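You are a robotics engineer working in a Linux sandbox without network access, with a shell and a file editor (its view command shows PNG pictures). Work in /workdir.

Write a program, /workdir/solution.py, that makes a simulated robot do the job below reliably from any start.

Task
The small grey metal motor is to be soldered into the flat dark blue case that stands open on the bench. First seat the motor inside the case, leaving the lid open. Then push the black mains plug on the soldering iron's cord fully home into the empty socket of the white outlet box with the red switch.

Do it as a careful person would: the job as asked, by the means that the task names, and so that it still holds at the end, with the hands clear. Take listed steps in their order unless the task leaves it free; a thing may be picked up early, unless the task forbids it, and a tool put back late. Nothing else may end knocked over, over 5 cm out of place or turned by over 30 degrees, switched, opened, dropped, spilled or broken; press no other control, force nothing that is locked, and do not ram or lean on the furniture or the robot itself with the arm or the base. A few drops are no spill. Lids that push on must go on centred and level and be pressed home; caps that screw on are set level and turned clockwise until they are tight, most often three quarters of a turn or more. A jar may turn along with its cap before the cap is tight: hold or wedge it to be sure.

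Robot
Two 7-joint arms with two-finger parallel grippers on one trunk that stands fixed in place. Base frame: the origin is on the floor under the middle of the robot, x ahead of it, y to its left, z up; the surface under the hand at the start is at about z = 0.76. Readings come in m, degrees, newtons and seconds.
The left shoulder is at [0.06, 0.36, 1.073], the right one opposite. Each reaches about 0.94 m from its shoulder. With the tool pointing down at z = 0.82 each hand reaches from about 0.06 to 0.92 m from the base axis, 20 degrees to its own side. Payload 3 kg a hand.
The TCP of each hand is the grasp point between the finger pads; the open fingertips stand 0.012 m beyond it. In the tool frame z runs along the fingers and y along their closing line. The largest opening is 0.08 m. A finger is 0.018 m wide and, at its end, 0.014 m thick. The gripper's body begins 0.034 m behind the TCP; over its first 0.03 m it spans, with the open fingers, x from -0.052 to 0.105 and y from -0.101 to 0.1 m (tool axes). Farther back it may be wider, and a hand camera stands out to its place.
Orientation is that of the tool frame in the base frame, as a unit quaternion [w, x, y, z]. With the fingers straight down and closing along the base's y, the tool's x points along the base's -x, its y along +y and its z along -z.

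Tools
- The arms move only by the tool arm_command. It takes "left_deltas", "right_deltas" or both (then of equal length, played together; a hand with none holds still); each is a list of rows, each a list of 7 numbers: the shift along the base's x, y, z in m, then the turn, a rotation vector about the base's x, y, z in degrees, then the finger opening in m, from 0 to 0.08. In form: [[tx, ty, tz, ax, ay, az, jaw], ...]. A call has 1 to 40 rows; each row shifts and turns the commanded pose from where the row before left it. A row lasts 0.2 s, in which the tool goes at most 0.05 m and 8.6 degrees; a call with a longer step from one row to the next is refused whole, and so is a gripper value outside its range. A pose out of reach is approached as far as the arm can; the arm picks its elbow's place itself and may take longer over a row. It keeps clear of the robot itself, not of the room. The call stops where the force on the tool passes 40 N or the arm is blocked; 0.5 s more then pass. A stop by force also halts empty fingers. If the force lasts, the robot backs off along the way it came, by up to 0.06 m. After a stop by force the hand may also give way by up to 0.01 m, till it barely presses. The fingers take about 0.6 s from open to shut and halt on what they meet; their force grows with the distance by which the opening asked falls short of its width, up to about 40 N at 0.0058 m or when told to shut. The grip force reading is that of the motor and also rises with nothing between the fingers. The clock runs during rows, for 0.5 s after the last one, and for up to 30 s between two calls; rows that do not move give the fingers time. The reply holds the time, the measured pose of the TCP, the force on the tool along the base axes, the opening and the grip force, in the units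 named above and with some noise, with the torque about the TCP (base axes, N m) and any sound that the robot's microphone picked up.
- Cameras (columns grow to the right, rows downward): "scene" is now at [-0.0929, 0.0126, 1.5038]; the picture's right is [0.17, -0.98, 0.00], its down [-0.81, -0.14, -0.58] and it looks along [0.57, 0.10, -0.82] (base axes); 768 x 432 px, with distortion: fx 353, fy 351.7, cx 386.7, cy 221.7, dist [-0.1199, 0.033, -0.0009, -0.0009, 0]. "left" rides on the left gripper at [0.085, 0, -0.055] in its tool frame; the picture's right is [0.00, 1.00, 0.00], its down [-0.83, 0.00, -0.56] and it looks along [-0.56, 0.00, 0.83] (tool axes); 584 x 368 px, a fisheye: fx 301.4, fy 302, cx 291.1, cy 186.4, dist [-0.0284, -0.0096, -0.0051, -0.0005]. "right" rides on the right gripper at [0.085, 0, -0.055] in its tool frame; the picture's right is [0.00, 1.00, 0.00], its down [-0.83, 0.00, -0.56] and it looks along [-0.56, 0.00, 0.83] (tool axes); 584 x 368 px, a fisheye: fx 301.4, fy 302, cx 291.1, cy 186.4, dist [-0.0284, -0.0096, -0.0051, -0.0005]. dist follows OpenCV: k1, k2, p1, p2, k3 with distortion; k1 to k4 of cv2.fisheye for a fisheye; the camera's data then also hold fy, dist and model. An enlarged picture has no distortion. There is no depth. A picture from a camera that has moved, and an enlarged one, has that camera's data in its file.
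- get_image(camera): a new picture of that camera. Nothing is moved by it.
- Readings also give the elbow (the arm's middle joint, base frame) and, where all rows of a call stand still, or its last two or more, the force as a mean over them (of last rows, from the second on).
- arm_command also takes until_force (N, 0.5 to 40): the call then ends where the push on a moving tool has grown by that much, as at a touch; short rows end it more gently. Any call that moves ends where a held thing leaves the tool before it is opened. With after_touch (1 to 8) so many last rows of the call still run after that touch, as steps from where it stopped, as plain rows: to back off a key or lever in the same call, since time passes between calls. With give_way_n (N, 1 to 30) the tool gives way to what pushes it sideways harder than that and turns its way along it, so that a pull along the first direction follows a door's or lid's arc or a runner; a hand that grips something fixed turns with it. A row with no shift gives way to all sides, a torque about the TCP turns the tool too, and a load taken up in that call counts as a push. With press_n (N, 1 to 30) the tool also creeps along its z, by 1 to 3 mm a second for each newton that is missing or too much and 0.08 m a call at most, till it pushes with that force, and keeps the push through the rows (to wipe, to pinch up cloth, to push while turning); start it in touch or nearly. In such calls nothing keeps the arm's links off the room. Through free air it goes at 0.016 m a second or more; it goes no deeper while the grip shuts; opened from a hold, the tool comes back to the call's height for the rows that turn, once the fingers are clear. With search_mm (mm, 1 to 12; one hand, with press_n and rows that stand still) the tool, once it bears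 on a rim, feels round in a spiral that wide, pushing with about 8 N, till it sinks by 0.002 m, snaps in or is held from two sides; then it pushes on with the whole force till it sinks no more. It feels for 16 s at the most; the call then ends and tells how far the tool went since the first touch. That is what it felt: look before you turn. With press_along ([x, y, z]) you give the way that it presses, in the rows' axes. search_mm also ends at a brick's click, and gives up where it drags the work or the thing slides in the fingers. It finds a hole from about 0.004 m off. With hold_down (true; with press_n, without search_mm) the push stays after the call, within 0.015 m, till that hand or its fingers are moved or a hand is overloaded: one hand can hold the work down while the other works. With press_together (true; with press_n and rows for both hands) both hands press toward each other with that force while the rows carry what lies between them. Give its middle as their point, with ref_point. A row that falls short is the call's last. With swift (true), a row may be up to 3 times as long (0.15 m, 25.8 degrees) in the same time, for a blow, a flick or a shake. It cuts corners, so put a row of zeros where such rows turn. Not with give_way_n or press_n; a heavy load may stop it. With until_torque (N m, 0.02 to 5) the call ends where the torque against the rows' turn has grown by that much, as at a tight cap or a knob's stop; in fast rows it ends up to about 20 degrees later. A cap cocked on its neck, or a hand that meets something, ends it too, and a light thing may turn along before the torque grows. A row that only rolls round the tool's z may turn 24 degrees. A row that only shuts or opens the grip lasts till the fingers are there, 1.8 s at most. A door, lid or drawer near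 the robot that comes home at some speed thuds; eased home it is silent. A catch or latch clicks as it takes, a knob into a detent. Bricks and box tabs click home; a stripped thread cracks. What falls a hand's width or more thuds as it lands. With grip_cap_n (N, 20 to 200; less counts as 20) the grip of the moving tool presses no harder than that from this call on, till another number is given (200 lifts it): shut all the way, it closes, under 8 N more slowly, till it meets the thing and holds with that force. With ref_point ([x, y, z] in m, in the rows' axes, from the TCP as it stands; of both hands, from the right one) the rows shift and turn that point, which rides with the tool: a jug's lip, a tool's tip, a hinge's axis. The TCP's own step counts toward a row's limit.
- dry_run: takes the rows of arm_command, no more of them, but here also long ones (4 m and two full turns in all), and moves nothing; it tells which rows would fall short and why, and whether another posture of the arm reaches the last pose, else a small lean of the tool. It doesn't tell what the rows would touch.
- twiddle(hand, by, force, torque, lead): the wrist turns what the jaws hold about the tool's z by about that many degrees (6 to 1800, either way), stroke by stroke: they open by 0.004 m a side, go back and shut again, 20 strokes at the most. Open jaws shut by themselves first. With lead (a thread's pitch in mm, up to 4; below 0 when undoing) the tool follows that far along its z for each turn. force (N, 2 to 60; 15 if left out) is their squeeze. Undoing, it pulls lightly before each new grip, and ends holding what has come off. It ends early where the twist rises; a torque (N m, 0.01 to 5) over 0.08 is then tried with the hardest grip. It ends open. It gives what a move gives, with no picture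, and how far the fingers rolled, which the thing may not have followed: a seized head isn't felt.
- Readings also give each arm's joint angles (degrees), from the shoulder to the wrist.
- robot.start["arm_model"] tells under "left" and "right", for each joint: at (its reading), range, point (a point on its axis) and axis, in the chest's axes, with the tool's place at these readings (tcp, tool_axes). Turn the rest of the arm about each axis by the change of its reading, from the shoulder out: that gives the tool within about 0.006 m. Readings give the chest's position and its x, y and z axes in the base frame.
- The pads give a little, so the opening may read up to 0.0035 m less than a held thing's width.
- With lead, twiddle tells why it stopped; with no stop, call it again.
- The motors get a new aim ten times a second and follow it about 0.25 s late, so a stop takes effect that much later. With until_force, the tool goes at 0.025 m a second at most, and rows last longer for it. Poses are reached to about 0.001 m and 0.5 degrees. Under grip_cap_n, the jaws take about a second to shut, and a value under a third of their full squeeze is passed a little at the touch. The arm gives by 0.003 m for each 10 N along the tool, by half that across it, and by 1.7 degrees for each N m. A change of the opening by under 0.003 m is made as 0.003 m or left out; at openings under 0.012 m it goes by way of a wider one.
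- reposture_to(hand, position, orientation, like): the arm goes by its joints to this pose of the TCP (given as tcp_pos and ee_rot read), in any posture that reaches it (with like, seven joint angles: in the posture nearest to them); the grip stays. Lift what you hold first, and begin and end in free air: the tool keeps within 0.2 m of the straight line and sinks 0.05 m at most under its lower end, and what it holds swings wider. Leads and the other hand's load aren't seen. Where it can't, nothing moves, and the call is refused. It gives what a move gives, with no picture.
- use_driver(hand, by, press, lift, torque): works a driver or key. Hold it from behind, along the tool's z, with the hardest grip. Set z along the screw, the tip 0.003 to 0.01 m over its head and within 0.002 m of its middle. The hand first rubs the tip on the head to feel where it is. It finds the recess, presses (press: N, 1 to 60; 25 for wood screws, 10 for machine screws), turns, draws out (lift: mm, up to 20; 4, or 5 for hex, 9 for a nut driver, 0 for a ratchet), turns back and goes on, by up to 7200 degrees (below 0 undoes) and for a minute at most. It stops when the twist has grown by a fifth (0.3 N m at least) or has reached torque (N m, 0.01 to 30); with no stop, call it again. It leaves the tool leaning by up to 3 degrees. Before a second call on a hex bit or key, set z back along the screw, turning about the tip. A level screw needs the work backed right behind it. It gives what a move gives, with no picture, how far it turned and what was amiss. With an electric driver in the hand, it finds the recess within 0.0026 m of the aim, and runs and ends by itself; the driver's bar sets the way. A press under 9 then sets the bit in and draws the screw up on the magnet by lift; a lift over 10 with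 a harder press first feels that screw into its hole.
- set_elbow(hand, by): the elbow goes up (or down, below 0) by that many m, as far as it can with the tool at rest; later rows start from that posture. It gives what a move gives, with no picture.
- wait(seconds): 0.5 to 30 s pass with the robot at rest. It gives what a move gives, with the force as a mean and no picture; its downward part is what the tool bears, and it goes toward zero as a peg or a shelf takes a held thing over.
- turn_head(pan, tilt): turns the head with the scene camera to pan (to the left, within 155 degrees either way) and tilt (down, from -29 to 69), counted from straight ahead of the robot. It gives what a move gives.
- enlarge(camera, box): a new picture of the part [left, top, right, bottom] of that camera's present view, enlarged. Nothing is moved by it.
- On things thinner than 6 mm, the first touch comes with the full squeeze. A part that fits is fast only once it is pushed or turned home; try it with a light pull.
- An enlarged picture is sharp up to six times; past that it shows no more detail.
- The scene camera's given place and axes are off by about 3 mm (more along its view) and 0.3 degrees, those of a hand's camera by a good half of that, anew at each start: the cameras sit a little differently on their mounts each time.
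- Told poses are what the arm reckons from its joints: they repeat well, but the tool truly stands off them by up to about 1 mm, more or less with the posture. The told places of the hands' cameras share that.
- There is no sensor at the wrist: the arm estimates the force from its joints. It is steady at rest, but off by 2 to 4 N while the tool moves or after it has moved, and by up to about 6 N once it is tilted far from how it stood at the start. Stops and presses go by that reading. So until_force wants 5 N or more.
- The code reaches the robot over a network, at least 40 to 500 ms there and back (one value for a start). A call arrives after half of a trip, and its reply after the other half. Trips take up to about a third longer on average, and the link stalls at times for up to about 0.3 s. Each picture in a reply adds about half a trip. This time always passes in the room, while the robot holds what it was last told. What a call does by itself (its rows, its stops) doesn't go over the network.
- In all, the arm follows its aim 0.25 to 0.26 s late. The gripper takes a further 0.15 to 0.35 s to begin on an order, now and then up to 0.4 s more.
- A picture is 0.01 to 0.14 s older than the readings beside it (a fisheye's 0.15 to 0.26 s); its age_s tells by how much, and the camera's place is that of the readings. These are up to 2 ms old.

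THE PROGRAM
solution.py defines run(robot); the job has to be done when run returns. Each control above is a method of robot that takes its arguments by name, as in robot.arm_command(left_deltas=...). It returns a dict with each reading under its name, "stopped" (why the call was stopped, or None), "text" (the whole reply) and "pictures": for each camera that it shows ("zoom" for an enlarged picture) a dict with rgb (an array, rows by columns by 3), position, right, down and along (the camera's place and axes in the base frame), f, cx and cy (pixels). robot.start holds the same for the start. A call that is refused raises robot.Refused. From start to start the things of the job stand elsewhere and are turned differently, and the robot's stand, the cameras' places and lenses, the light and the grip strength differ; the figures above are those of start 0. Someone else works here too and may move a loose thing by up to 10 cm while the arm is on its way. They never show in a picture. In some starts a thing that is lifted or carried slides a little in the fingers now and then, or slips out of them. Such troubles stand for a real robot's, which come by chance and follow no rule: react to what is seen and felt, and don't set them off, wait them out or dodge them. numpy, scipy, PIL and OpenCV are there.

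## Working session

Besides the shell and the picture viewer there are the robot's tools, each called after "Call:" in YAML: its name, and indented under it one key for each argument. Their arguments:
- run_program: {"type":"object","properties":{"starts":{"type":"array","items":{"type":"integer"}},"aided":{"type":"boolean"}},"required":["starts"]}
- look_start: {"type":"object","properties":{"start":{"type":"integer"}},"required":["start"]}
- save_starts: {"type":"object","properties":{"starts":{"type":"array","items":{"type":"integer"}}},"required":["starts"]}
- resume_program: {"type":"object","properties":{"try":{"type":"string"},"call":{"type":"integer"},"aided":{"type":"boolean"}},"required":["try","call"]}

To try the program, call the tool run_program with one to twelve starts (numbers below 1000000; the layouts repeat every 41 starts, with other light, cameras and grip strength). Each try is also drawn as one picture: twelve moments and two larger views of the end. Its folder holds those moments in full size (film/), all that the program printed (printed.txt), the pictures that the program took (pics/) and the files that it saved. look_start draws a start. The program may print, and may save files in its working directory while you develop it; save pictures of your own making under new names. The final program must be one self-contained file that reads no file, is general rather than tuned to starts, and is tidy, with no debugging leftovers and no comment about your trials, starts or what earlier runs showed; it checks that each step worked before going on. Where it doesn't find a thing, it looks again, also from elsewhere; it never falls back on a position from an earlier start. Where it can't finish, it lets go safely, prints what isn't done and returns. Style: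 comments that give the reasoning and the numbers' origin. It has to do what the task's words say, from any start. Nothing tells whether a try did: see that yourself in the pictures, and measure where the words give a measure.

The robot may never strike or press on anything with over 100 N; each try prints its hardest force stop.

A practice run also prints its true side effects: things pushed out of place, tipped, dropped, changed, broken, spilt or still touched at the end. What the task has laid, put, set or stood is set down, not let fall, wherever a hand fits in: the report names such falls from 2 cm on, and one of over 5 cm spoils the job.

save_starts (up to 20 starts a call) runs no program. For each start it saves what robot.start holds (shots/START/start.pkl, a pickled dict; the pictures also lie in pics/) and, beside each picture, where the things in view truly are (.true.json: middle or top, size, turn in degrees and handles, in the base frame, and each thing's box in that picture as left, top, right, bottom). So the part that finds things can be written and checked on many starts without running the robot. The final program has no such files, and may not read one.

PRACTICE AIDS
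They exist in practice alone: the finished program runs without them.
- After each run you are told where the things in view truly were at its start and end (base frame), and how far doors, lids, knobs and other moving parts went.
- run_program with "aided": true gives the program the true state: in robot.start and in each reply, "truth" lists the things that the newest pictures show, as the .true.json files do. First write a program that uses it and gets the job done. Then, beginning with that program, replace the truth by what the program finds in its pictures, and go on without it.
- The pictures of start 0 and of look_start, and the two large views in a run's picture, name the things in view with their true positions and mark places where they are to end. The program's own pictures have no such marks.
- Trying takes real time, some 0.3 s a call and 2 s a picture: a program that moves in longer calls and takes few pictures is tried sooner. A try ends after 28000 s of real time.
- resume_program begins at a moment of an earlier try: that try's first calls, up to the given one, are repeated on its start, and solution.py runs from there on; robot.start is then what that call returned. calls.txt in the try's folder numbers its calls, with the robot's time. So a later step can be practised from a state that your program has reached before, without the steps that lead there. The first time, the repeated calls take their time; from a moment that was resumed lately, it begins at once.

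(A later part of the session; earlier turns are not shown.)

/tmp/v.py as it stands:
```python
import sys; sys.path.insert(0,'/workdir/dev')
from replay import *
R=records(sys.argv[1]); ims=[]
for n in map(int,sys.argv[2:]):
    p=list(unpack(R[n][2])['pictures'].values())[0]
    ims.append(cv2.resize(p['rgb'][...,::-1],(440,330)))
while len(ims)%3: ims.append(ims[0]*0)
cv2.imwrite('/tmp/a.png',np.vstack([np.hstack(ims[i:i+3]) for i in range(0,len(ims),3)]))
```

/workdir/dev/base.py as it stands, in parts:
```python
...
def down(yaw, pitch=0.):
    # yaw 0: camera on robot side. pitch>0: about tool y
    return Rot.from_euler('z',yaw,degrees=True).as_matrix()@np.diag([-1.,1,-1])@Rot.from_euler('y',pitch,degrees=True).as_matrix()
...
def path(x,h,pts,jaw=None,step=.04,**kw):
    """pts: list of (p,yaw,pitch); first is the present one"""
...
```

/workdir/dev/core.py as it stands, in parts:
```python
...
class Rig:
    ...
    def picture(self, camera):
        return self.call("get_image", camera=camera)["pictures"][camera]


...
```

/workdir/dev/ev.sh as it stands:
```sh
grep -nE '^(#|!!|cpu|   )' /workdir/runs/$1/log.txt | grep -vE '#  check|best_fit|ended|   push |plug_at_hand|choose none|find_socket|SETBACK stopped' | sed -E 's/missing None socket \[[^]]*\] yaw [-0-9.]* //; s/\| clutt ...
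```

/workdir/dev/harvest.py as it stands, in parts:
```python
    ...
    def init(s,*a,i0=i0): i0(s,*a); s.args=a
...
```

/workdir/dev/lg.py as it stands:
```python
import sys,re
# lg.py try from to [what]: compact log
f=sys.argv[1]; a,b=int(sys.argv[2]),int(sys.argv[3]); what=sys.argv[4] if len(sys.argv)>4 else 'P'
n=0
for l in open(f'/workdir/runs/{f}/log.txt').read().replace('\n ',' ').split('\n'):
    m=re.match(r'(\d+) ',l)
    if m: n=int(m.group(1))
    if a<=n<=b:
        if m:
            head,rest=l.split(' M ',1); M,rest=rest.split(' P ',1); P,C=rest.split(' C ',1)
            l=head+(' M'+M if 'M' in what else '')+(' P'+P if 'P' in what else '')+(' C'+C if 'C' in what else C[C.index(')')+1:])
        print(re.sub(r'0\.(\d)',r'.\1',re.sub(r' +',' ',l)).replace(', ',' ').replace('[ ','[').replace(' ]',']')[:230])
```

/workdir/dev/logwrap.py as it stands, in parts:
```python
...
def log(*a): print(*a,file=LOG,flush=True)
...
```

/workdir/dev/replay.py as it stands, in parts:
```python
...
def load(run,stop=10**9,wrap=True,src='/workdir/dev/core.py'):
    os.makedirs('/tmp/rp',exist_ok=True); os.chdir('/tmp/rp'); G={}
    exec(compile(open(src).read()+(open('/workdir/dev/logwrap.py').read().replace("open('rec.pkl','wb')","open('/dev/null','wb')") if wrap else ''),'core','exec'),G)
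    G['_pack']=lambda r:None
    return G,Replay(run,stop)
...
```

View /tmp/a.png

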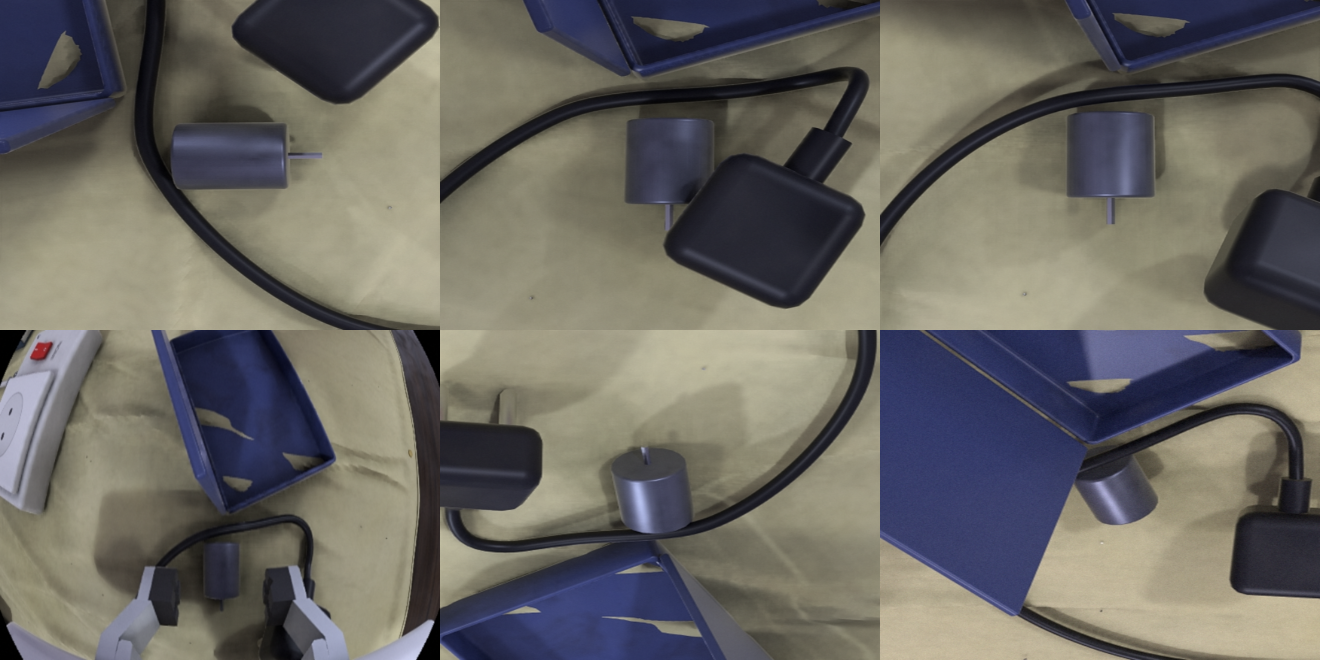

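```bash
cd /workdir && bash dev/ev.sh 024_start56 | head -50; python3 dev/lg.py 024_start56 50 135 P | grep -v '^#  check\|best_fit\|ended' | cut -c1-190
```

```text
9:# survey | M [0.3, 0.8, 0.3] yaw 0.8 tilt 1/0 | P [-0.1, -1.2, -0.1] yaw -0.4 tilt 0,12/12 
13:# choose left 1.32 0.04 [ 77. -20.] [241. -20.] aside None 0.5s
17:# choose left 1.24 0.04 [ 76. -20.] [241. -20.] aside None 0.6s
26:!! 39 ['stopped in row 10 (left hand): the held thing left the tool
36:# survey | M [-0.2, 0.2, -1.0] yaw -0.1 tilt -0/29 | P [-0.1, -1.2, -0.1] yaw -0.3 tilt -0,12/12 
40:# choose left 0.46 0.04 [286. -20.] [241. -20.] aside None 0.7s
44:# choose left 0.34 0.04 [286. -20.] [241. -20.] aside None 0.8s
67:# survey | M [-1.3, -1.0, 0.1] yaw 4.9 tilt -4/18 | P [-0.1, -1.2, -0.0] yaw -0.2 tilt -0,12/12 
71:# choose left 3.12 0.05 [36.  0.] [36.  0.] aside ((179.73), 10) 0.1s
75:# choose left 3.00 0.05 [36.  0.] [36.  0.] aside ((179.76), 10) 0.1s
83:# choose left -4.86 0.0 False [180.  10.] aside None 0.1s
95:# survey | M [-1.2, -0.4, -0.1] yaw 3.5 tilt -3/18 | P [0.1, -0.7, -0.4] yaw -137.4 tilt 90,4/90 
99:# choose left 3.42 0.05 [207. -20.] [207. -20.] aside ((269.76), 55) 0.2s
103:# choose left 3.30 0.05 [207. -20.] [207. -20.] aside ((269.72), 55) 0.2s
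111:!! 145 ['stopped in row 6 (left hand): the held thing left the tool
121:# survey | M [-1.1, -1.2, 0.5] yaw 5.2 tilt -7/18 | P [-0.5, 0.1, -0.5] yaw -156.2 tilt 90,-3/90 
125:# choose left 3.42 0.05 [203. -20.] [203. -20.] aside ((269.76), 55) 0.2s
129:# choose left 3.30 0.05 [203. -20.] [203. -20.] aside ((269.77), 55) 0.2s
137:# choose left -4.97 0.0 False [270.  55.] aside None 0.1s
152:# survey | M [-0.9, -1.0, -0.0] yaw 4.2 tilt -3/18 | P [464.3, 352.7, 4.2] yaw -105.8 tilt 30,-35/90 
158:# plug_in [] SETBACK found no way to take the plug
168:# survey | M [-1.0, -0.6, 0.2] yaw 4.3 tilt -5/18 | P [464.5, 353.5, 3.7] yaw -103.1 tilt 32,-38/90 
174:# plug_in [] SETBACK found no way to take the plug
184:# survey | M [-0.6, -0.9, -0.1] yaw 4.0 tilt -3/18 | P [430.9, 262.2, 1.2] yaw 165.2 tilt -8,-90/90 
189:# choose left 3.67 0.05 [ 1. 45.] [ 1. 45.] aside ((187.22), -30) 0.1s
192:# look_closely ['left', 'plug'] SETBACK the plug isn't where it was
193:# plug_in [] SETBACK the plug isn't where it was
203:# survey | M [-1.0, -0.6, -0.1] yaw 3.5 tilt -3/18 | P [464.7, 354.1, 3.7] yaw -103.0 tilt 32,-38/90 
209:# plug_in [] SETBACK found no way to take the plug
219:# survey | M [-1.1, -1.1, 0.1] yaw 4.2 tilt -4/18 | P [463.9, 353.1, 4.3] yaw -104.9 tilt 32,-34/90 
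225:# plug_in [] SETBACK found no way to take the plug
235:# survey | M [-1.1, -0.8, -0.0] yaw 4.1 tilt -3/18 | P [430.7, 262.1, 1.2] yaw 165.1 tilt -8,-90/90 
240:# choose left 3.67 0.05 [ 1. 45.] [ 1. 45.] aside ((187.39), -30) 0.1s
243:# look_closely ['left', 'plug'] SETBACK the plug isn't where it was
244:# plug_in [] SETBACK the plug isn't where it was
254:# survey | M [-1.2, -0.8, 0.1] yaw 3.9 tilt -4/18 | P [463.9, 353.3, 4.2] yaw -104.5 tilt 32,-35/90 
260:# plug_in [] SETBACK found no way to take the plug
270:# survey | M [-1.0, -0.6, -0.1] yaw 3.5 tilt -3/18 | P [430.5, 262.2, 1.2] yaw 165.2 tilt -8,-90/90 
275:# choose left 3.67 0.05 [ 1. 45.] [ 1. 45.] aside ((187.28), -30) 0.1s
278:# look_closely ['left', 'plug'] SETBACK the plug isn't where it was
279:# plug_in [] SETBACK the plug isn't where it was
289:# survey | M [-1.1, -0.9, -0.2] yaw 3.2 tilt -3/18 | P [464.3, 353.3, 4.2] yaw -104.7 tilt 31,-35/90 
295:# plug_in [] SETBACK found no way to take the plug
305:# survey | M [-1.2, -1.0, 0.0] yaw 4.3 tilt -3/18 | P [430.8, 262.3, 1.2] yaw 165.1 tilt -8,-90/90 
310:# choose left 3.67 0.05 [ 1. 45.] [ 1. 45.] aside ((187.36), -30) 0.1s
313:# look_closely ['left', 'plug'] SETBACK the plug isn't where it was
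314:# plug_in [] SETBACK the plug isn't where it was
324:# survey | M [-1.2, -1.2, 0.5] yaw 5.1 tilt -6/18 | P [431.2, 261.9, 1.0] yaw 164.4 tilt -7,-90/90 
329:# choose left 3.67 0.05 [ 0. 45.] [ 0. 45.] aside ((186.27), -30) 0.1s
332:# look_closely ['left', 'plug'] SETBACK the plug isn't where it was
60 76.7 r [.3603 -.5611 1.08] [-1.148e+02 -1.980e+01 1.000e-01] [-1.2 .5 1.3] .0801 P([.718 .007 .781] 126.0 12) 95.0 
62 8.8 l [.36 .56 1.0795] [114.6 -19.9 -.2] [-.6 .9 1.3] .0801 P([.718 .007 .781] 126.0 12) 95.0 
# choose left .46 .04 [286. -20.] [241. -20.] aside None .7s
64 9.0 l [.3645 .2299 .9094] [2.859e+02 -2.000e+01 1.000e-01] [.5 .1 -.3] .0801 P([.718 .007 .781] 126.0 12) 95.0 
# check motor match .95 seen .100 shift 1.1 known-err [-.2 .2 -1.0] yaw -.1 tilt -0/29
# choose left .34 .04 [286. -20.] [241. -20.] aside None .8s
68 94.5 l [.3647 .2297 .8646] [2.86e+02 -1.99e+01 2.00e-01] [.5 -.6 .9] .0399 P([.718 .007 .781] 126.0 12) 95.0 
69 96.3 l [.3649 .2292 .8041] [285.4 -2.3 -.4] [1.1 .7 -.1] .0399 P([.718 .007 .781] 126.0 12) 95.0 
# check motor match .95 seen .088 shift .8 known-err [-.5 .6 -1.1] yaw -.3 tilt -0/29
# check case match .00 seen .000 shift .0 known-err [.4 -.4] yaw -.1 lid 95.1/95.0
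71 98.6 l [.364 .2301 .7743] [285.8 -19.7 -0.] [1.5 .1 -.6] .0399 P([.718 .007 .781] 126.0 12) 95.0 
72 99.8 l [.3638 .2306 .7742] [285.8 -19.7 -0.] [1. -.2 -.6] .0199 P([.718 .007 .781] 126.0 12) 95.0 
73 101.7 l [.3643 .2293 .8634] [2.855e+02 -2.000e+01 1.000e-01] [-.1 -.5 -1.] .0199 P([.718 .007 .781] 126.0 12) 95.0 
74 106.5 l [.6243 -.142 .8895] [241.1 -19.7 -0.] [.4 -.1 .3] .0196 P([.718 .007 .781] 126.0 12) 95.0 
# check case match .60 seen .648 shift 2.8 known-err [.4 -.4] yaw -.1 lid 95.1/95.0
76 108.5 l [.631 -.1312 .8349] [24.5 -2.4 0.] [.3 -.7 .5] .0196 P([.718 .007 .781] 126.0 12) 95.0 
# check case match .55 seen .582 shift 2.9 known-err [.4 -.4] yaw -.1 lid 95.1/95.0
78 11.0 l [.6365 -.1209 .8057] [241.2 -20. .3] [-.2 -1.2 .5] .0196 P([.718 .007 .781] 126.0 12) 95.0 
# check case match .77 seen .324 shift 3.7 known-err [.4 -.4] yaw -.1 lid 95.1/95.0
80 112.5 l [.6426 -.1094 .778] [24.7 -19.8 -0.] [-2.2 .4 2.4] .0196 P([.718 .007 .781] 126.0 12) 95.0 
81 113.8 l [.6427 -.1092 .777] [2.408e+02 -1.980e+01 -1.000e-01] [0. -1.1 .6] .0318 P([.718 .007 .781] 126.0 12) 95.0 
82 116.6 l [.6244 -.1417 .911] [2.411e+02 -2.010e+01 -2.000e-01] [-.5 -.1 .4] .0318 P([.718 .007 .781] 126.0 12) 95.0 
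84 123.7 l [.6046 .1487 1.05] [9.2 -.2 0.] [.5 -1.2 1.4] .0801 P([.718 .007 .781] 126.0 12) 95.0 
86 127.3 r [.6046 -.2709 1.0488] [-9.5 -.1 -.1] [.4 .7 .7] .0801 P([.718 .007 .781] 126.0 12) 95.0 
# survey missing None socket [-.9 -1.4 .0] yaw -.2 | M [-1.3 -1.0 .1] yaw 4.9 tilt -4/18 | P [-.1 -1.2 -.0] yaw -.2 tilt -0,12/12 | clutter 2451 cord 4188 4.6s
98 137.7 r [.3595 -.5605 1.0806] [-114.7 -2.1 .2] [-.8 1. 1.8] .0801 P([.718 .007 .781] 126.0 12) 95.0 
100 141.8 l [.3598 .5607 1.0793] [115. -19.9 0.] [-.1 -.4 1.7] .0801 P([.718 .007 .781] 126.0 12) 95.0 
# choose left 3.12 .056 [36. 0.] [36. 0.] aside (np.float64(179.73657057186608) 10) .1s
102 147.2 l [.7191 .0064 .9098] [35.9 -.1 0.] [-.1 .1 1.4] .0801 P([.718 .007 .781] 126.0 12) 95.0 
# check plug match .98 seen .152 shift 2.4 known-err [-.1 -1.2 -.0] yaw -.2 tilt -0,12/12
# choose left 3.00 .056 [36. 0.] [36. 0.] aside (np.float64(179.7639192784809) 10) .1s
106 149.9 l [.7199 .0072 .8843] [35.9 -.1 0.] [.4 -.7 -.3] .056 P([.718 .007 .781] 126.0 12) 95.0 
107 151.5 l [.719 .0075 .8241] [35.6 .3 0.] [-.4 0. .1] .056 P([.718 .007 .781] 126.0 12) 95.0 
# check plug match .96 seen .146 shift 1.2 known-err [-.6 -1.1 -.3] yaw -.4 tilt 0,12/12
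# check case match .98 seen .114 shift 2.9 known-err [.3 -1.0] yaw -.1 lid 95.0/95.0
109 153.8 l [.719 .0068 .794] [35.6 .3 0.] [-.5 -1.5 .3] .056 P([.718 .007 .781] 126.0 12) 95.0 
110 155.1 l [.7191 .007 .7939] [35.6 .3 0.] [-.6 -1. .3] .0339 P([.718 .006 .781] 126.0 12) 95.0 
111 156.9 l [.7192 .0069 .8835] [35.6 -.5 -.1] [-.1 .9 -1.3] .0339 P([.718 .006 .871] 126.0 13) 95.0 
# choose left -4.86 .0 False [180. 10.] aside None .1s
113 164.9 l [.5388 .0373 .8202] [1.794e+02 1.040e+01 1.000e-01] [-.4 0. -.3] .0339 P([.537 .037 .808] -91.0 2) 95.0 
114 167.3 l [.5388 .0366 .7942] [1.794e+02 1.040e+01 -1.000e-01] [.9 .3 .7] .0339 P([.537 .036 .782] -91.0 2) 95.0 stopped in row 9 (left hand): the force 
115 168.8 l [.539 .0367 .7942] [1.794e+02 1.040e+01 -1.000e-01] [1.1 .2 .6] .0469 P([.533 .034 .782] -94.0 21) 95.0 
116 171.1 l [.5386 .0373 .9095] [1.794e+02 1.040e+01 1.000e-01] [.1 1. 1.] .0469 P([.535 -.004 .777] -12.0 90) 95.0 
118 175.9 l [.6037 .1491 1.0506] [9.2 -.3 -.2] [-.7 .4 .3] .0801 P([.535 -.004 .777] -12.0 90) 95.0 
120 179.5 r [.6046 -.271 1.0495] [-9.1 .1 .1] [-1.5 .7 .2] .0801 P([.535 -.004 .777] -12.0 90) 95.0 
# survey missing None socket [-.9 -1.4 .0] yaw -.2 | M [-1.2 -.4 -.1] yaw 3.5 tilt -3/18 | P [.1 -.7 -.4] yaw -137.4 tilt 90,4/90 | clutter 2474 cord 4070 5.3s
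132 19.7 r [.3598 -.5599 1.0803] [-114.9 -2.2 0.] [-.1 .9 1.7] .0801 P([.535 -.004 .777] -12.0 90) 95.0 
134 194.8 l [.3597 .5598 1.0795] [114.7 -19.7 .2] [-.6 -.1 1.1] .0801 P([.535 -.004 .777] -12.0 90) 95.0 
# choose left 3.42 .056 [207. -20.] [207. -20.] aside (np.float64(269.76340473455207) 55) .2s
```

```bash
cd /workdir && grep -n "best_fit plug" runs/024_start56/log.txt | sed -n 5,14p | cut -c1-150; python3 dev/lg.py 024_start56 165 200 P | grep -v '^#  check\|best_fit\|ended' | cut -c1-190; grep -n "get_image\|enlarge" runs/024_start56/calls.txt | awk -F: '$1>180 && $1<215' | cut -c1-40 | tr '\n' ';'
```

```text
93:# best_fit plug at [0.527, -0.009, 0.777] match 0.90 seen 0.570 n3 err [0.1, -0.7, -0.4] yaw -137.4 tilt 90,4/90 1.6s
102:# best_fit plug at [0.527, -0.008, 0.777] match 0.90 seen 0.748 n4 err [0.5, -0.2, -0.1] yaw -136.7 tilt 90,4/90 0.1s
119:# best_fit plug at [0.528, -0.018, 0.776] match 0.89 seen 0.570 n3 err [-0.5, 0.1, -0.5] yaw -156.2 tilt 90,-3/90 1.6s
128:# best_fit plug at [0.528, -0.017, 0.777] match 0.90 seen 0.748 n4 err [-0.2, 0.6, -0.3] yaw -155.8 tilt 90,-2/90 0.1s
147:# best_fit plug at [0.928, 0.206, 0.788] match 0.61 seen 0.210 n3 err [464.3, 352.7, 4.2] yaw -105.8 tilt 30,-35/90 1.4s
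148:# best_fit plug at [0.84, 0.205, 0.777] match 0.41 seen 0.402 n3 err [363.0, 347.4, -1.5] yaw -27.0 tilt 6,-83/90 1.4s
149:# best_fit plug at [0.89, 0.121, 0.778] match 0.51 seen 0.304 n3 err [431.0, 262.0, 1.1] yaw 164.8 tilt -8,-89/90 1.5s
150:# best_fit plug at [0.464, -0.139, 0.782] match 0.37 seen 0.524 n3 err [-1.3, -5.3, -0.7] yaw 77.6 tilt -22,-51/90 1.6s
162:# best_fit plug at [0.929, 0.206, 0.787] match 0.63 seen 0.214 n3 err [464.5, 353.5, 3.7] yaw -103.1 tilt 32,-38/90 1.7s
163:# best_fit plug at [0.838, 0.205, 0.78] match 0.43 seen 0.406 n3 err [362.7, 349.8, -1.9] yaw -38.1 tilt 13,-61/90 1.4s
166 241.1 r [.36 -.5606 1.0801] [-114.9 -19.8 .2] [-.8 .4 .9] .0801 P([.537 -.014 .777] -4.0 90) 95.0 
# choose left 3.42 .056 [203. -20.] [203. -20.] aside (np.float64(269.76186438060694) 55) .2s
168 246.6 l [.5281 -.0177 .9104] [202.4 -20. .3] [-1.1 .1 1.2] .0798 P([.537 -.014 .777] -4.0 90) 95.0 
# check plug match .97 seen .178 shift 2.0 known-err [-.5 .1 -.5] yaw -156.2 tilt 90,-3/90
# choose left 3.30 .056 [203. -20.] [203. -20.] aside (np.float64(269.7785283160981) 55) .2s
172 249.5 l [.5279 -.0165 .8842] [2.028e+02 -1.980e+01 -1.000e-01] [-1.4 -1. .8] .0556 P([.537 -.014 .777] -4.0 90) 95.0 
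173 251.2 l [.528 -.0174 .8238] [202.7 -2.2 -0.] [-.7 -.5 .4] .0556 P([.537 -.014 .777] -4.0 90) 95.0 
# check plug match .96 seen .162 shift 1.4 known-err [-.2 .6 -.3] yaw -155.8 tilt 90,-2/90
# check case match .78 seen .300 shift 7.9 known-err [.5 -.6] yaw -.2 lid 94.9/95.0
175 253.3 l [.5283 -.0162 .7947] [202.8 -19.8 -.3] [-.3 -.2 1.5] .0556 P([.536 -.011 .779] -67.0 90) 95.0 
176 255.1 l [.5282 -.0162 .7946] [202.8 -19.8 -.3] [-.5 -.8 .9] .0333 P([.538 -.013 .778] -51.0 91) 95.0 
177 256.9 l [.5279 -.017 .8852] [202.7 -20. .4] [-.6 .2 -.6] .0333 P([.538 -.014 .869] -51.0 91) 95.0 
# choose left -4.97 .0 False [270. 55.] aside None .1s
179 263.6 l [.4682 -.1078 .8192] [269.4 55. 0.] [.6 -.1 1.5] .0333 P([.468 -.121 .804] -88.0 16) 95.0 
180 265.7 l [.4675 -.1076 .7983] [269.3 54.9 -0.] [.1 1.4 3.6] .0333 P([.468 -.121 .783] -88.0 16) 95.0 stopped in row 7 (left hand): the force 
181 266.8 l [.4675 -.1076 .7983] [269.3 54.9 -0.] [.2 1.5 3.3] .0462 P([.468 -.141 .777] -68.0 90) 95.0 
182 269.1 l [.468 -.107 .9101] [269.4 54.8 0.] [.2 2. 2.9] .0462 P([.468 -.141 .777] -74.0 90) 95.0 
184 277.7 l [.6029 .1474 1.0491] [90. .1 .2] [-.8 -.5 .7] .0801 P([.468 -.141 .777] -74.0 90) 95.0 
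186 281.4 r [.6044 -.2715 1.0499] [-9.3 -.1 -.1] [-1.4 .6 -.2] .0801 P([.468 -.141 .777] -74.0 90) 95.0 
# survey missing None socket [-.9 -1.4 .0] yaw -.2 | M [-.9 -1.0 -.0] yaw 4.2 tilt -3/18 | P [464.3 352.7 4.2] yaw -105.8 tilt 30,-35/90 | clutter 2523 cord 3955 1.3s
187:187 281.6 s get_image;188:188 281.9 s get_image;189:189 282.2 s get_image;190:190 282.4 s enlarge;191:191 285.5 s enlarge;192:192 285.7 s enlarge;193:193 286.0 s enlarge;194:194 287.7 s enlarge;195:195 288.0 s enlarge;196:196 288.2 s enlarge;197:197 290.0 s enlarge;198:198 290.2 s enlarge;199:199 290.5 s enlarge;200:200 292.3 s enlarge;201:201 292.6 s enlarge;202:202 293.0 s enlarge;203:203 294.9 s enlarge;204:204 295.1 s enlarge;205:205 295.4 s enlarge;214:214 311.9 s get_image;
```

```bash
cd /workdir && python3 /tmp/v.py 024_start56 187 188 190 200 201 202; python3 dev/lg.py 024_start56 143 150 P | cut -c1-190
```

```text
143 207.3 l [.5275 -.0086 .7943] [207.1 -2.3 -.5] [0. -.5 1.6] .056 P([.534 -.003 .779] -63.0 90) 95.0 
144 209.1 l [.5274 -.0087 .7943] [207.1 -2.3 -.5] [.1 -.6 1.7] .0329 P([.536 -.005 .777] 148.0 90) 95.0 
145 211.0 l [.5266 -.0085 .8846] [2.065e+02 -1.990e+01 1.000e-01] [-.6 -.5 -.1] .0 P([.537 -.014 .777] -4.0 90) 95.0 stopped in row 6 (left hand): the held t
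!! 145 arm_command ['stopped in row 6 (left hand): the held thing left the tool; the commanded pose is now the measured one']
# plug_in [] SETBACK stopped in row 6 (left hand): the held thing left the tool; the commanded pose is now the measured one
146 212.2 l [.5266 -.0085 .8845] [206.5 -20. -0.] [-.6 .1 1.1] .0 P([.537 -.014 .777] -4.0 90) 95.0 
147 213.5 l [.5266 -.0085 .8845] [206.5 -20. -0.] [-.7 0. 1.1] .0129 P([.537 -.014 .777] -4.0 90) 95.0 
148 215.6 l [.5271 -.0081 .9749] [206.5 -20. -0.] [-.8 -.6 .9] .0129 P([.537 -.014 .777] -4.0 90) 95.0 
150 221.8 l [.6034 .1482 1.0494] [90. -0. 0.] [-.2 -.4 .4] .0798 P([.537 -.014 .777] -4.0 90) 95.0 
```

View /tmp/a.png

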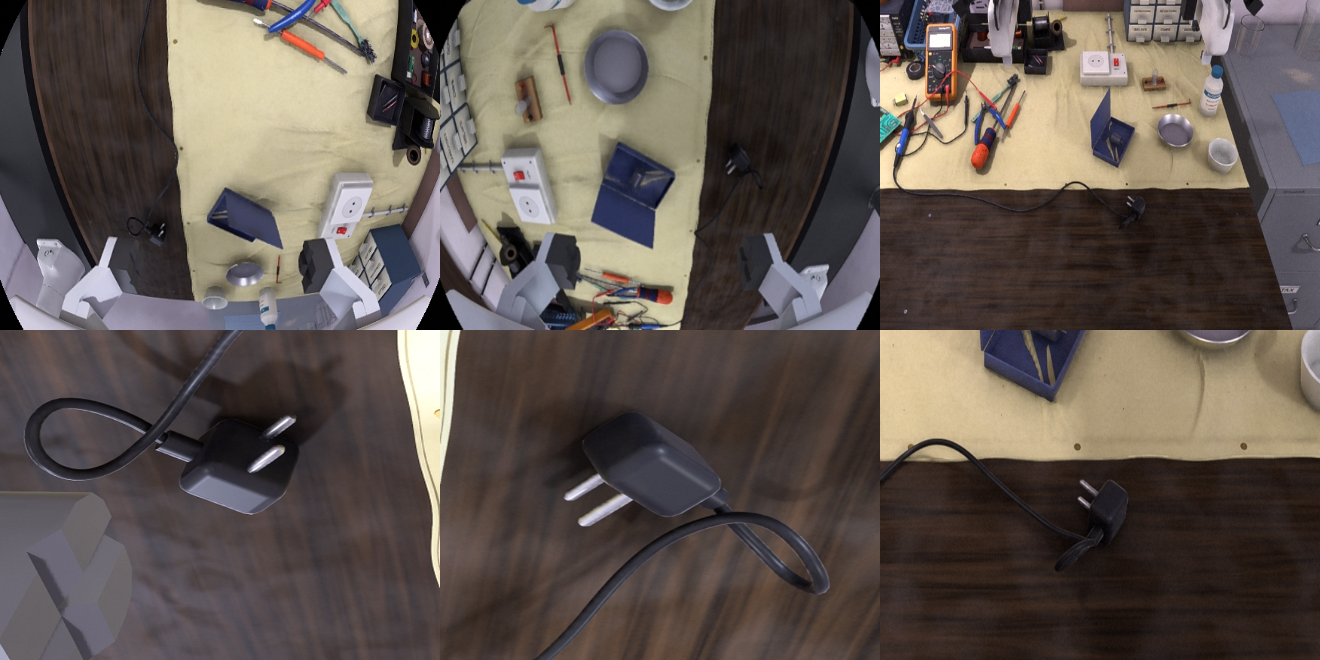

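```bash
cd /workdir && cat > dev/setdowns.py <<'E'
import glob,re,sys
for f in sorted(glob.glob('/workdir/runs/0*/log.txt')):
    L=open(f).read().replace('\n ',' ').split('\n'); P=[]; ev=[]
    for l in L:
        m=re.search(r"P \(\[(.*?)\], (\S+), (\S+)\)",l)
        if m and re.match(r'\d+ ',l): P.append((eval(m[1]),m[2],m[3].rstrip(')'),int(l.split()[0])))
        if l.startswith('# set_down ended') and len(P)>6:
            if abs(P[-4][0][2]-P[-6][0][2])>.005 or abs(P[-5][0][2]-P[-3][0][2])>.005:
                ev.append(f"   down@{P[-3][3]} from {P[-5][0][:2]} y{P[-5][1]} t{P[-5][2]} -> {P[-3][0][:2]} y{P[-3][1]} t{P[-3][2]} => y{P[-1][1]} t{P[-1][2]}")
        if 'held thing left' in l and l.startswith('!!') and len(P)>3 and P[-1][0]!=P[-2][0]:
            ev.append(f"   slip@{P[-1][3]} from {P[-2][0]} y{P[-2][1]} t{P[-2][2]} => {P[-1][0]} y{P[-1][1]} t{P[-1][2]}")
    if ev: print(f.split('/')[-2]); print('\n'.join(ev))
E
python3 dev/setdowns.py
```

```text
017_start12
   slip@75 from (0.742, -0.037, 0.782) y-68.0 t1 => (0.766, -0.035, 0.775) y-64.0 t48
   slip@106 from (0.766, -0.035, 0.775) y-66.0 t50 => (0.78, -0.029, 0.777) y-52.0 t90
019_start9
   down@187 from (0.559, -0.151) y-91.0 t1 -> (0.559, -0.151) y-91.0 t1 => y-90.0 t2
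   down@406 from (0.558, -0.153) y-91.0 t2 -> (0.588, -0.093) y-91.0 t2 => y-86.0 t2
   down@661 from (0.588, -0.095) y-86.0 t3 -> (0.497, -0.185) y-86.0 t3 => y-85.0 t2
   down@940 from (0.496, -0.186) y-86.0 t2 -> (0.526, -0.067) y-85.0 t3 => y-79.0 t2
   down@1217 from (0.522, -0.068) y-80.0 t2 -> (0.551, -0.16) y-80.0 t3 => y-76.0 t1
   down@1484 from (0.548, -0.159) y-77.0 t1 -> (0.579, -0.1) y-77.0 t1 => y-71.0 t2
   down@1743 from (0.577, -0.102) y-71.0 t3 -> (0.608, -0.042) y-71.0 t3 => y-48.0 t1
021_start14
   slip@76 from (0.688, -0.067, 0.782) y179.0 t3 => (0.686, -0.08, 0.775) y-175.0 t49
   slip@120 from (0.686, -0.08, 0.775) y-175.0 t50 => (0.693, -0.079, 0.776) y-165.0 t49
   down@165 from (0.618, -0.067) y-14.0 t53 -> (0.59, -0.059) y-91.0 t17 => y-69.0 t50
   down@204 from (0.603, -0.061) y-69.0 t50 -> (0.697, 0.001) y-90.0 t25 => y-62.0 t50
   slip@242 from (0.71, -0.007, 0.775) y-63.0 t50 => (0.713, -0.008, 0.775) y-59.0 t50
021_start15
   slip@76 from (0.719, 0.006, 0.781) y126.0 t12 => (0.724, 0.0, 0.781) y133.0 t11
   down@111 from (0.724, 0.001) y133.0 t11 -> (0.541, 0.031) y-90.0 t2 => y-33.0 t90
   down@148 from (0.538, -0.012) y106.0 t90 -> (0.469, -0.09) y-90.0 t16 => y-60.0 t90
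   down@191 from (0.463, -0.103) y-51.0 t90 -> (0.428, -0.215) y-90.0 t13 => y-107.0 t90
   down@265 from (0.425, -0.236) y-136.0 t86 -> (0.39, -0.35) y-90.0 t1 => y-105.0 t50
022_start28
   slip@172 from (0.619, 0.047, 0.781) y-163.0 t3 => (0.616, 0.035, 0.777) y-160.0 t48
   slip@204 from (0.616, 0.036, 0.777) y-160.0 t48 => (0.611, 0.025, 0.777) y-157.0 t48
023_start64
   down@133 from (0.883, 0.119) y-90.0 t1 -> (0.823, 0.27) y-90.0 t0 => y-98.0 t90
   down@198 from (0.826, 0.281) y-80.0 t89 -> (0.614, 0.182) y-90.0 t25 => y-137.0 t69
   down@246 from (0.611, 0.141) y-139.0 t80 -> (0.58, 0.001) y-86.0 t25 => y-175.0 t90
   down@308 from (0.582, -0.021) y152.0 t94 -> (0.525, -0.136) y-85.0 t19 => y-166.0 t90
   down@694 from (0.533, -0.124) y-96.0 t89 -> (0.446, -0.241) y-90.0 t5 => y-123.0 t59
   down@748 from (0.879, 0.117) y-90.0 t5 -> (0.788, 0.207) y-90.0 t5 => y-85.0 t50
024_start21
   slip@38 from (0.654, 0.091, 0.781) y-17.0 t2 => (0.653, 0.091, 0.782) y-16.0 t1
024_start56
   down@114 from (0.718, 0.006) y126.0 t13 -> (0.537, 0.036) y-91.0 t2 => y-12.0 t90
   slip@145 from (0.536, -0.005, 0.777) y148.0 t90 => (0.537, -0.014, 0.777) y-4.0 t90
   down@180 from (0.538, -0.014) y-51.0 t91 -> (0.468, -0.121) y-88.0 t16 => y-74.0 t90
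```

```bash
cd /workdir && grep -n "get_image\|enlarge" runs/024_start56/calls.txt | awk -F: '$1>84 && $1<132' | cut -c1-40 | cut -d: -f2 | awk '{printf "%s:%s ",$1,substr($4,1,3)}'; python3 /tmp/v.py 024_start56 90 103 108 124 125 126
```

```text
87:get 88:get 89:get 90:enl 91:enl 92:enl 93:enl 94:enl 95:enl 96:enl 103:get 104:enl 108:get 121:get 122:get 123:get 124:enl 125:enl 126:enl 127:enl 128:enl 129:enl 130:enl 
```

View /tmp/a.png

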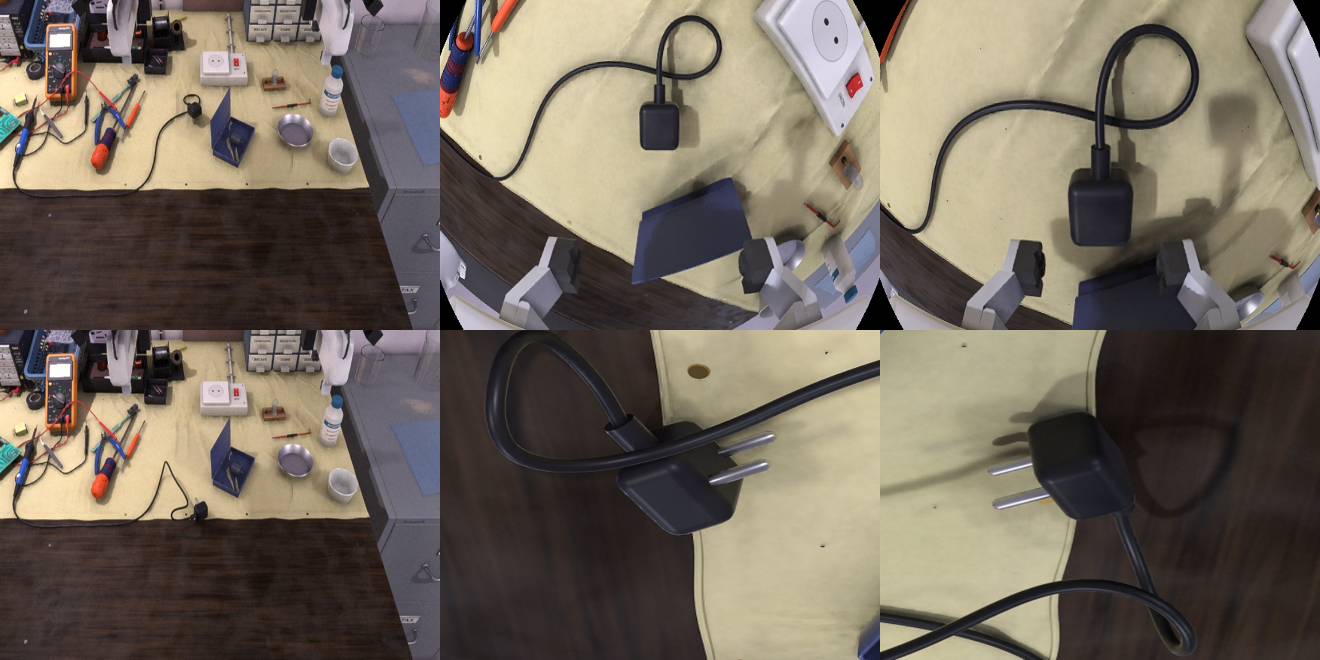

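```bash
cd /workdir && cat > /tmp/w.py <<'E'
import sys; sys.path.insert(0,'/workdir/dev')
from replay import *
G,R=load('024_start56',205,wrap=False)
keep=[]
S=G['Scene']; bf=S.best_fit
def b(s,thing,st,shots,w):
    r=bf(s,thing,st,shots,w); keep.append((thing,r,shots,s)); return r
S.best_fit=b
try: G['run'](R)
except End as e: print(e)
thing,r,shots,s=[k for k in keep if k[0]=='plug'][-1]; print(r)
rows=[]
for sh in shots:
    f=lambda im,a,b:cv2.resize(cv2.cvtColor(np.clip((im-a)/(b-a)*255,0,255).astype(np.uint8),cv2.COLOR_GRAY2BGR),(300,300))
    rows.append(np.hstack([cv2.resize(sh.picture['rgb'][...,::-1],(300,300)),f(sh.cool,-.2,.8),f(-sh.red,-.4,.1),f(sh.looks['plug'],0,.8)]))
    m=sh.light.shape; c=sh.cool[m[0]//2-10:m[0]//2+10,m[1]//2-10:m[1]//2+10]
    print(np.median(c),np.percentile(sh.cool,[10,50,90]),np.percentile(sh.red,[2,10,50,90]),np.median(sh.shade),np.median(sh.picture['rgb'],axis=(0,1)))
cv2.imwrite('/tmp/a.png',np.vstack(rows))
E
python3 /tmp/w.py
```

```text
Traceback (most recent call last):
  File "/tmp/w.py", line 9, in <module>
    try: G['run'](R)
         ~^^^^^^^
KeyError: 'run'
```

View /tmp/a.png

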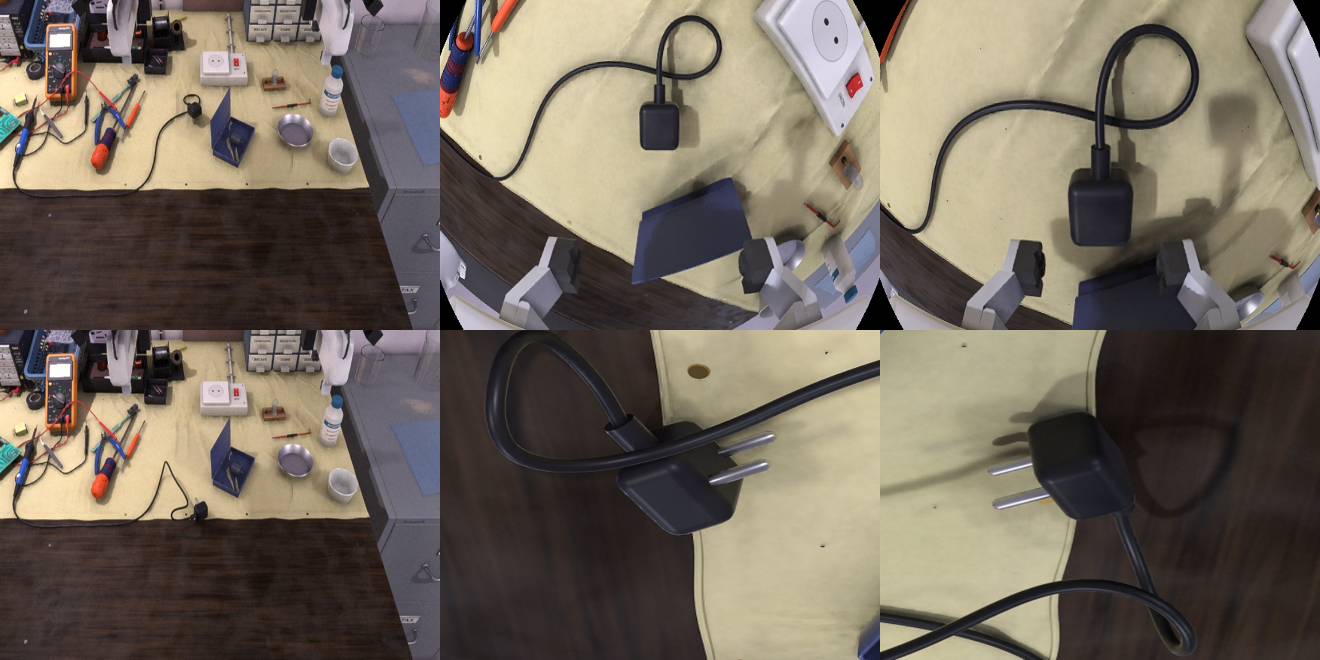

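```bash
cd /workdir && sed -i "s/G\['run'\](R)/G['Job'](R).work()/" /tmp/w.py && python3 /tmp/w.py
```

```text
Setback: stopped in row 10 (left hand): the held thing left the tool; the commanded pose is now the measured one
Setback: stopped in row 6 (left hand): the held thing left the tool; the commanded pose is now the measured one
end at 206
Fit(pose=array([  0.46405499,  -0.13908463,   0.78179788,  93.59858436,
       -22.0302386 , -51.32735911]), match=np.float64(0.3720622644465907), seen=0.524, views=3)
0.4106916845494279 [0.01017422 0.15488047 0.30140442] [-0.05118013 -0.01490641  0.06454109  0.1368252 ] 0.26158524 [80. 70. 72.]
0.39880459386104955 [-0.16628618 -0.03652198  0.23749261] [-0.03705733  0.02183676  0.15129483  0.20262706] 0.31370163 [72. 60. 56.]
0.3710560618591947 [-0.244246   -0.03799667  0.0364615 ] [-0.09530651 -0.00840166  0.15019629  0.24837124] 0.18805301 [50. 37. 33.]
```

View /tmp/a.png

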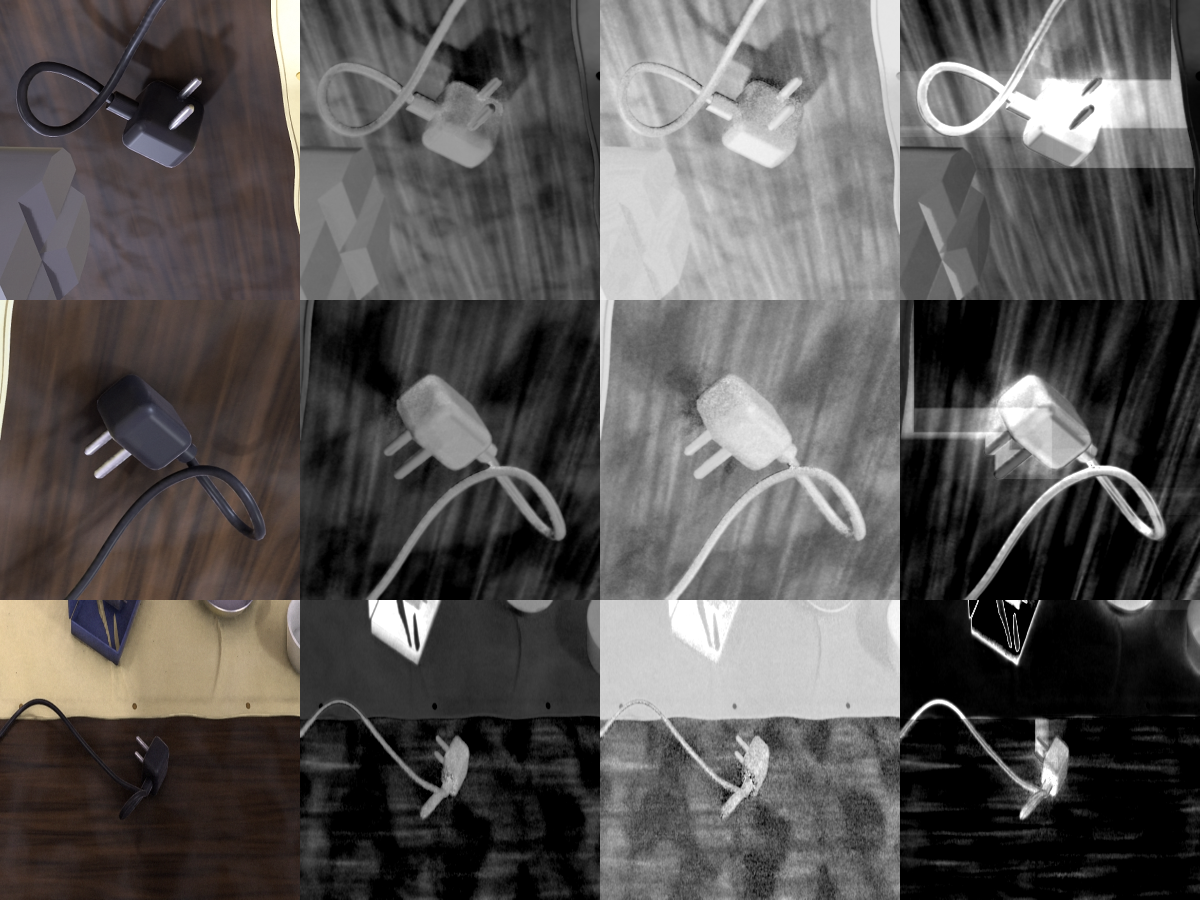

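```bash
cd /workdir && nproc && ls dev/cores runs | tr '\n' ' ' | cut -c1-2500 && df -h /workdir /tmp | cat && cat > dev/collect.py <<'E'
# collect.py RUN: replay with that run's own program and keep the inputs of each search for motor or plug
import sys; sys.path.insert(0,'/workdir/dev')
from replay import *
run=sys.argv[1]
G,R=load(run,src=f'/workdir/dev/cores/{run[:3]}.py')
G['log']=lambda *a:None
out=[]; S=G['Scene']; bf=S.best_fit; Sh=G['Shot']; init=Sh.__init__
def i2(s,*a): init(s,*a); s.args=a
Sh.__init__=i2
def b(s,thing,st,shots,w):
    r=bf(s,thing,st,shots,w)
    if thing!='case' and len(st)>4:
        pk=[(sh.args[0],{**sh.args[1],'rgb':cv2.imencode('.png',sh.args[1]['rgb'])[1]},*sh.args[2:]) for sh in shots]
        out.append(dict(run=run,call=R.i,thing=thing,starts=np.array(st),shots=pk,old=(r.pose,r.match,r.seen),socket=s.socket,case=s.case,plug=s.plug,
                        truth=dict(G['T']['small motor' if thing=='motor' else 'soldering iron plug'])))
    return r
S.best_fit=b
try: G['run'](R)
except End as e: print(run,e)
os.makedirs('/workdir/fits',exist_ok=True); pickle.dump(out,open(f'/workdir/fits/{run}.pkl','wb')); print(run,len(out))
E
```

```text
2
dev/cores: 018.py 019.py 020.py 021.py 022.py 023.py 024.py  runs: 002_start1 004_start0 005_start0 006_start4 007_start20 008_start20 008_start26 008_start3 008_start9 009_start20 010_start1 010_start14 010_start2 010_start26 010_start28 010_start9 011_start1 011_start20 011_start24 012_start20 013_start24 014_start0 014_start1 014_start20 014_start23 015_start20 016_start20 017_start1 017_start12 017_start15 017_start17 017_start21 017_start23 017_start4 017_start6 017_start8 017_start9 018_start1 019_start0 019_start2 019_start3 019_start4 019_start5 019_start6 019_start7 019_start9 020_start10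 020_start11 020_start12 020_start13 020_start14 020_start15 020_start8 020_start9 021_start0 021_start14 021_start15 021_start16 021_start17 021_start18 022_start19 022_start20 022_start21 022_start22 022_start23 022_start24 022_start25 022_start26 022_start27 022_start28 022_start29 023_start44 023_start49 023_start64 024_start21 024_start27 024_start55 024_start56 024_start58 024_start64 024_start65 024_start69 
Filesystem      Size  Used Avail Use% Mounted on
/dev/vda        252G  6.7G   75G   9% /
/dev/vda        252G  6.7G   75G   9% /
```

```bash
cd /workdir && ls runs | grep -E '^02[1-4]' | grep -vE '022_start2[17]' | OMP_NUM_THREADS=1 timeout 570 xargs -P2 -n1 python3 dev/collect.py 2>&1 | grep -E '^02' | tr '\n' ';'
```

```text
021_start0 6;021_start14 31;021_start15 28;021_start16 9;021_start17 8;022_start19 7;021_start18 13;022_start20 6;022_start22 8;022_start23 6;022_start24 10;022_start25 9;022_start26 6;022_start29 7;023_start44 diverged at 28: arm_command vs get_image;023_start44 2;023_start49 diverged at 28: arm_command vs get_image;023_start49 2;023_start64 diverged at 28: arm_command vs get_image;023_start64 2;022_start28 17;024_start27 6;024_start55 13;024_start21 24;024_start58 6;024_start64 9;024_start65 6;024_start69 54;024_start56 94;
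```

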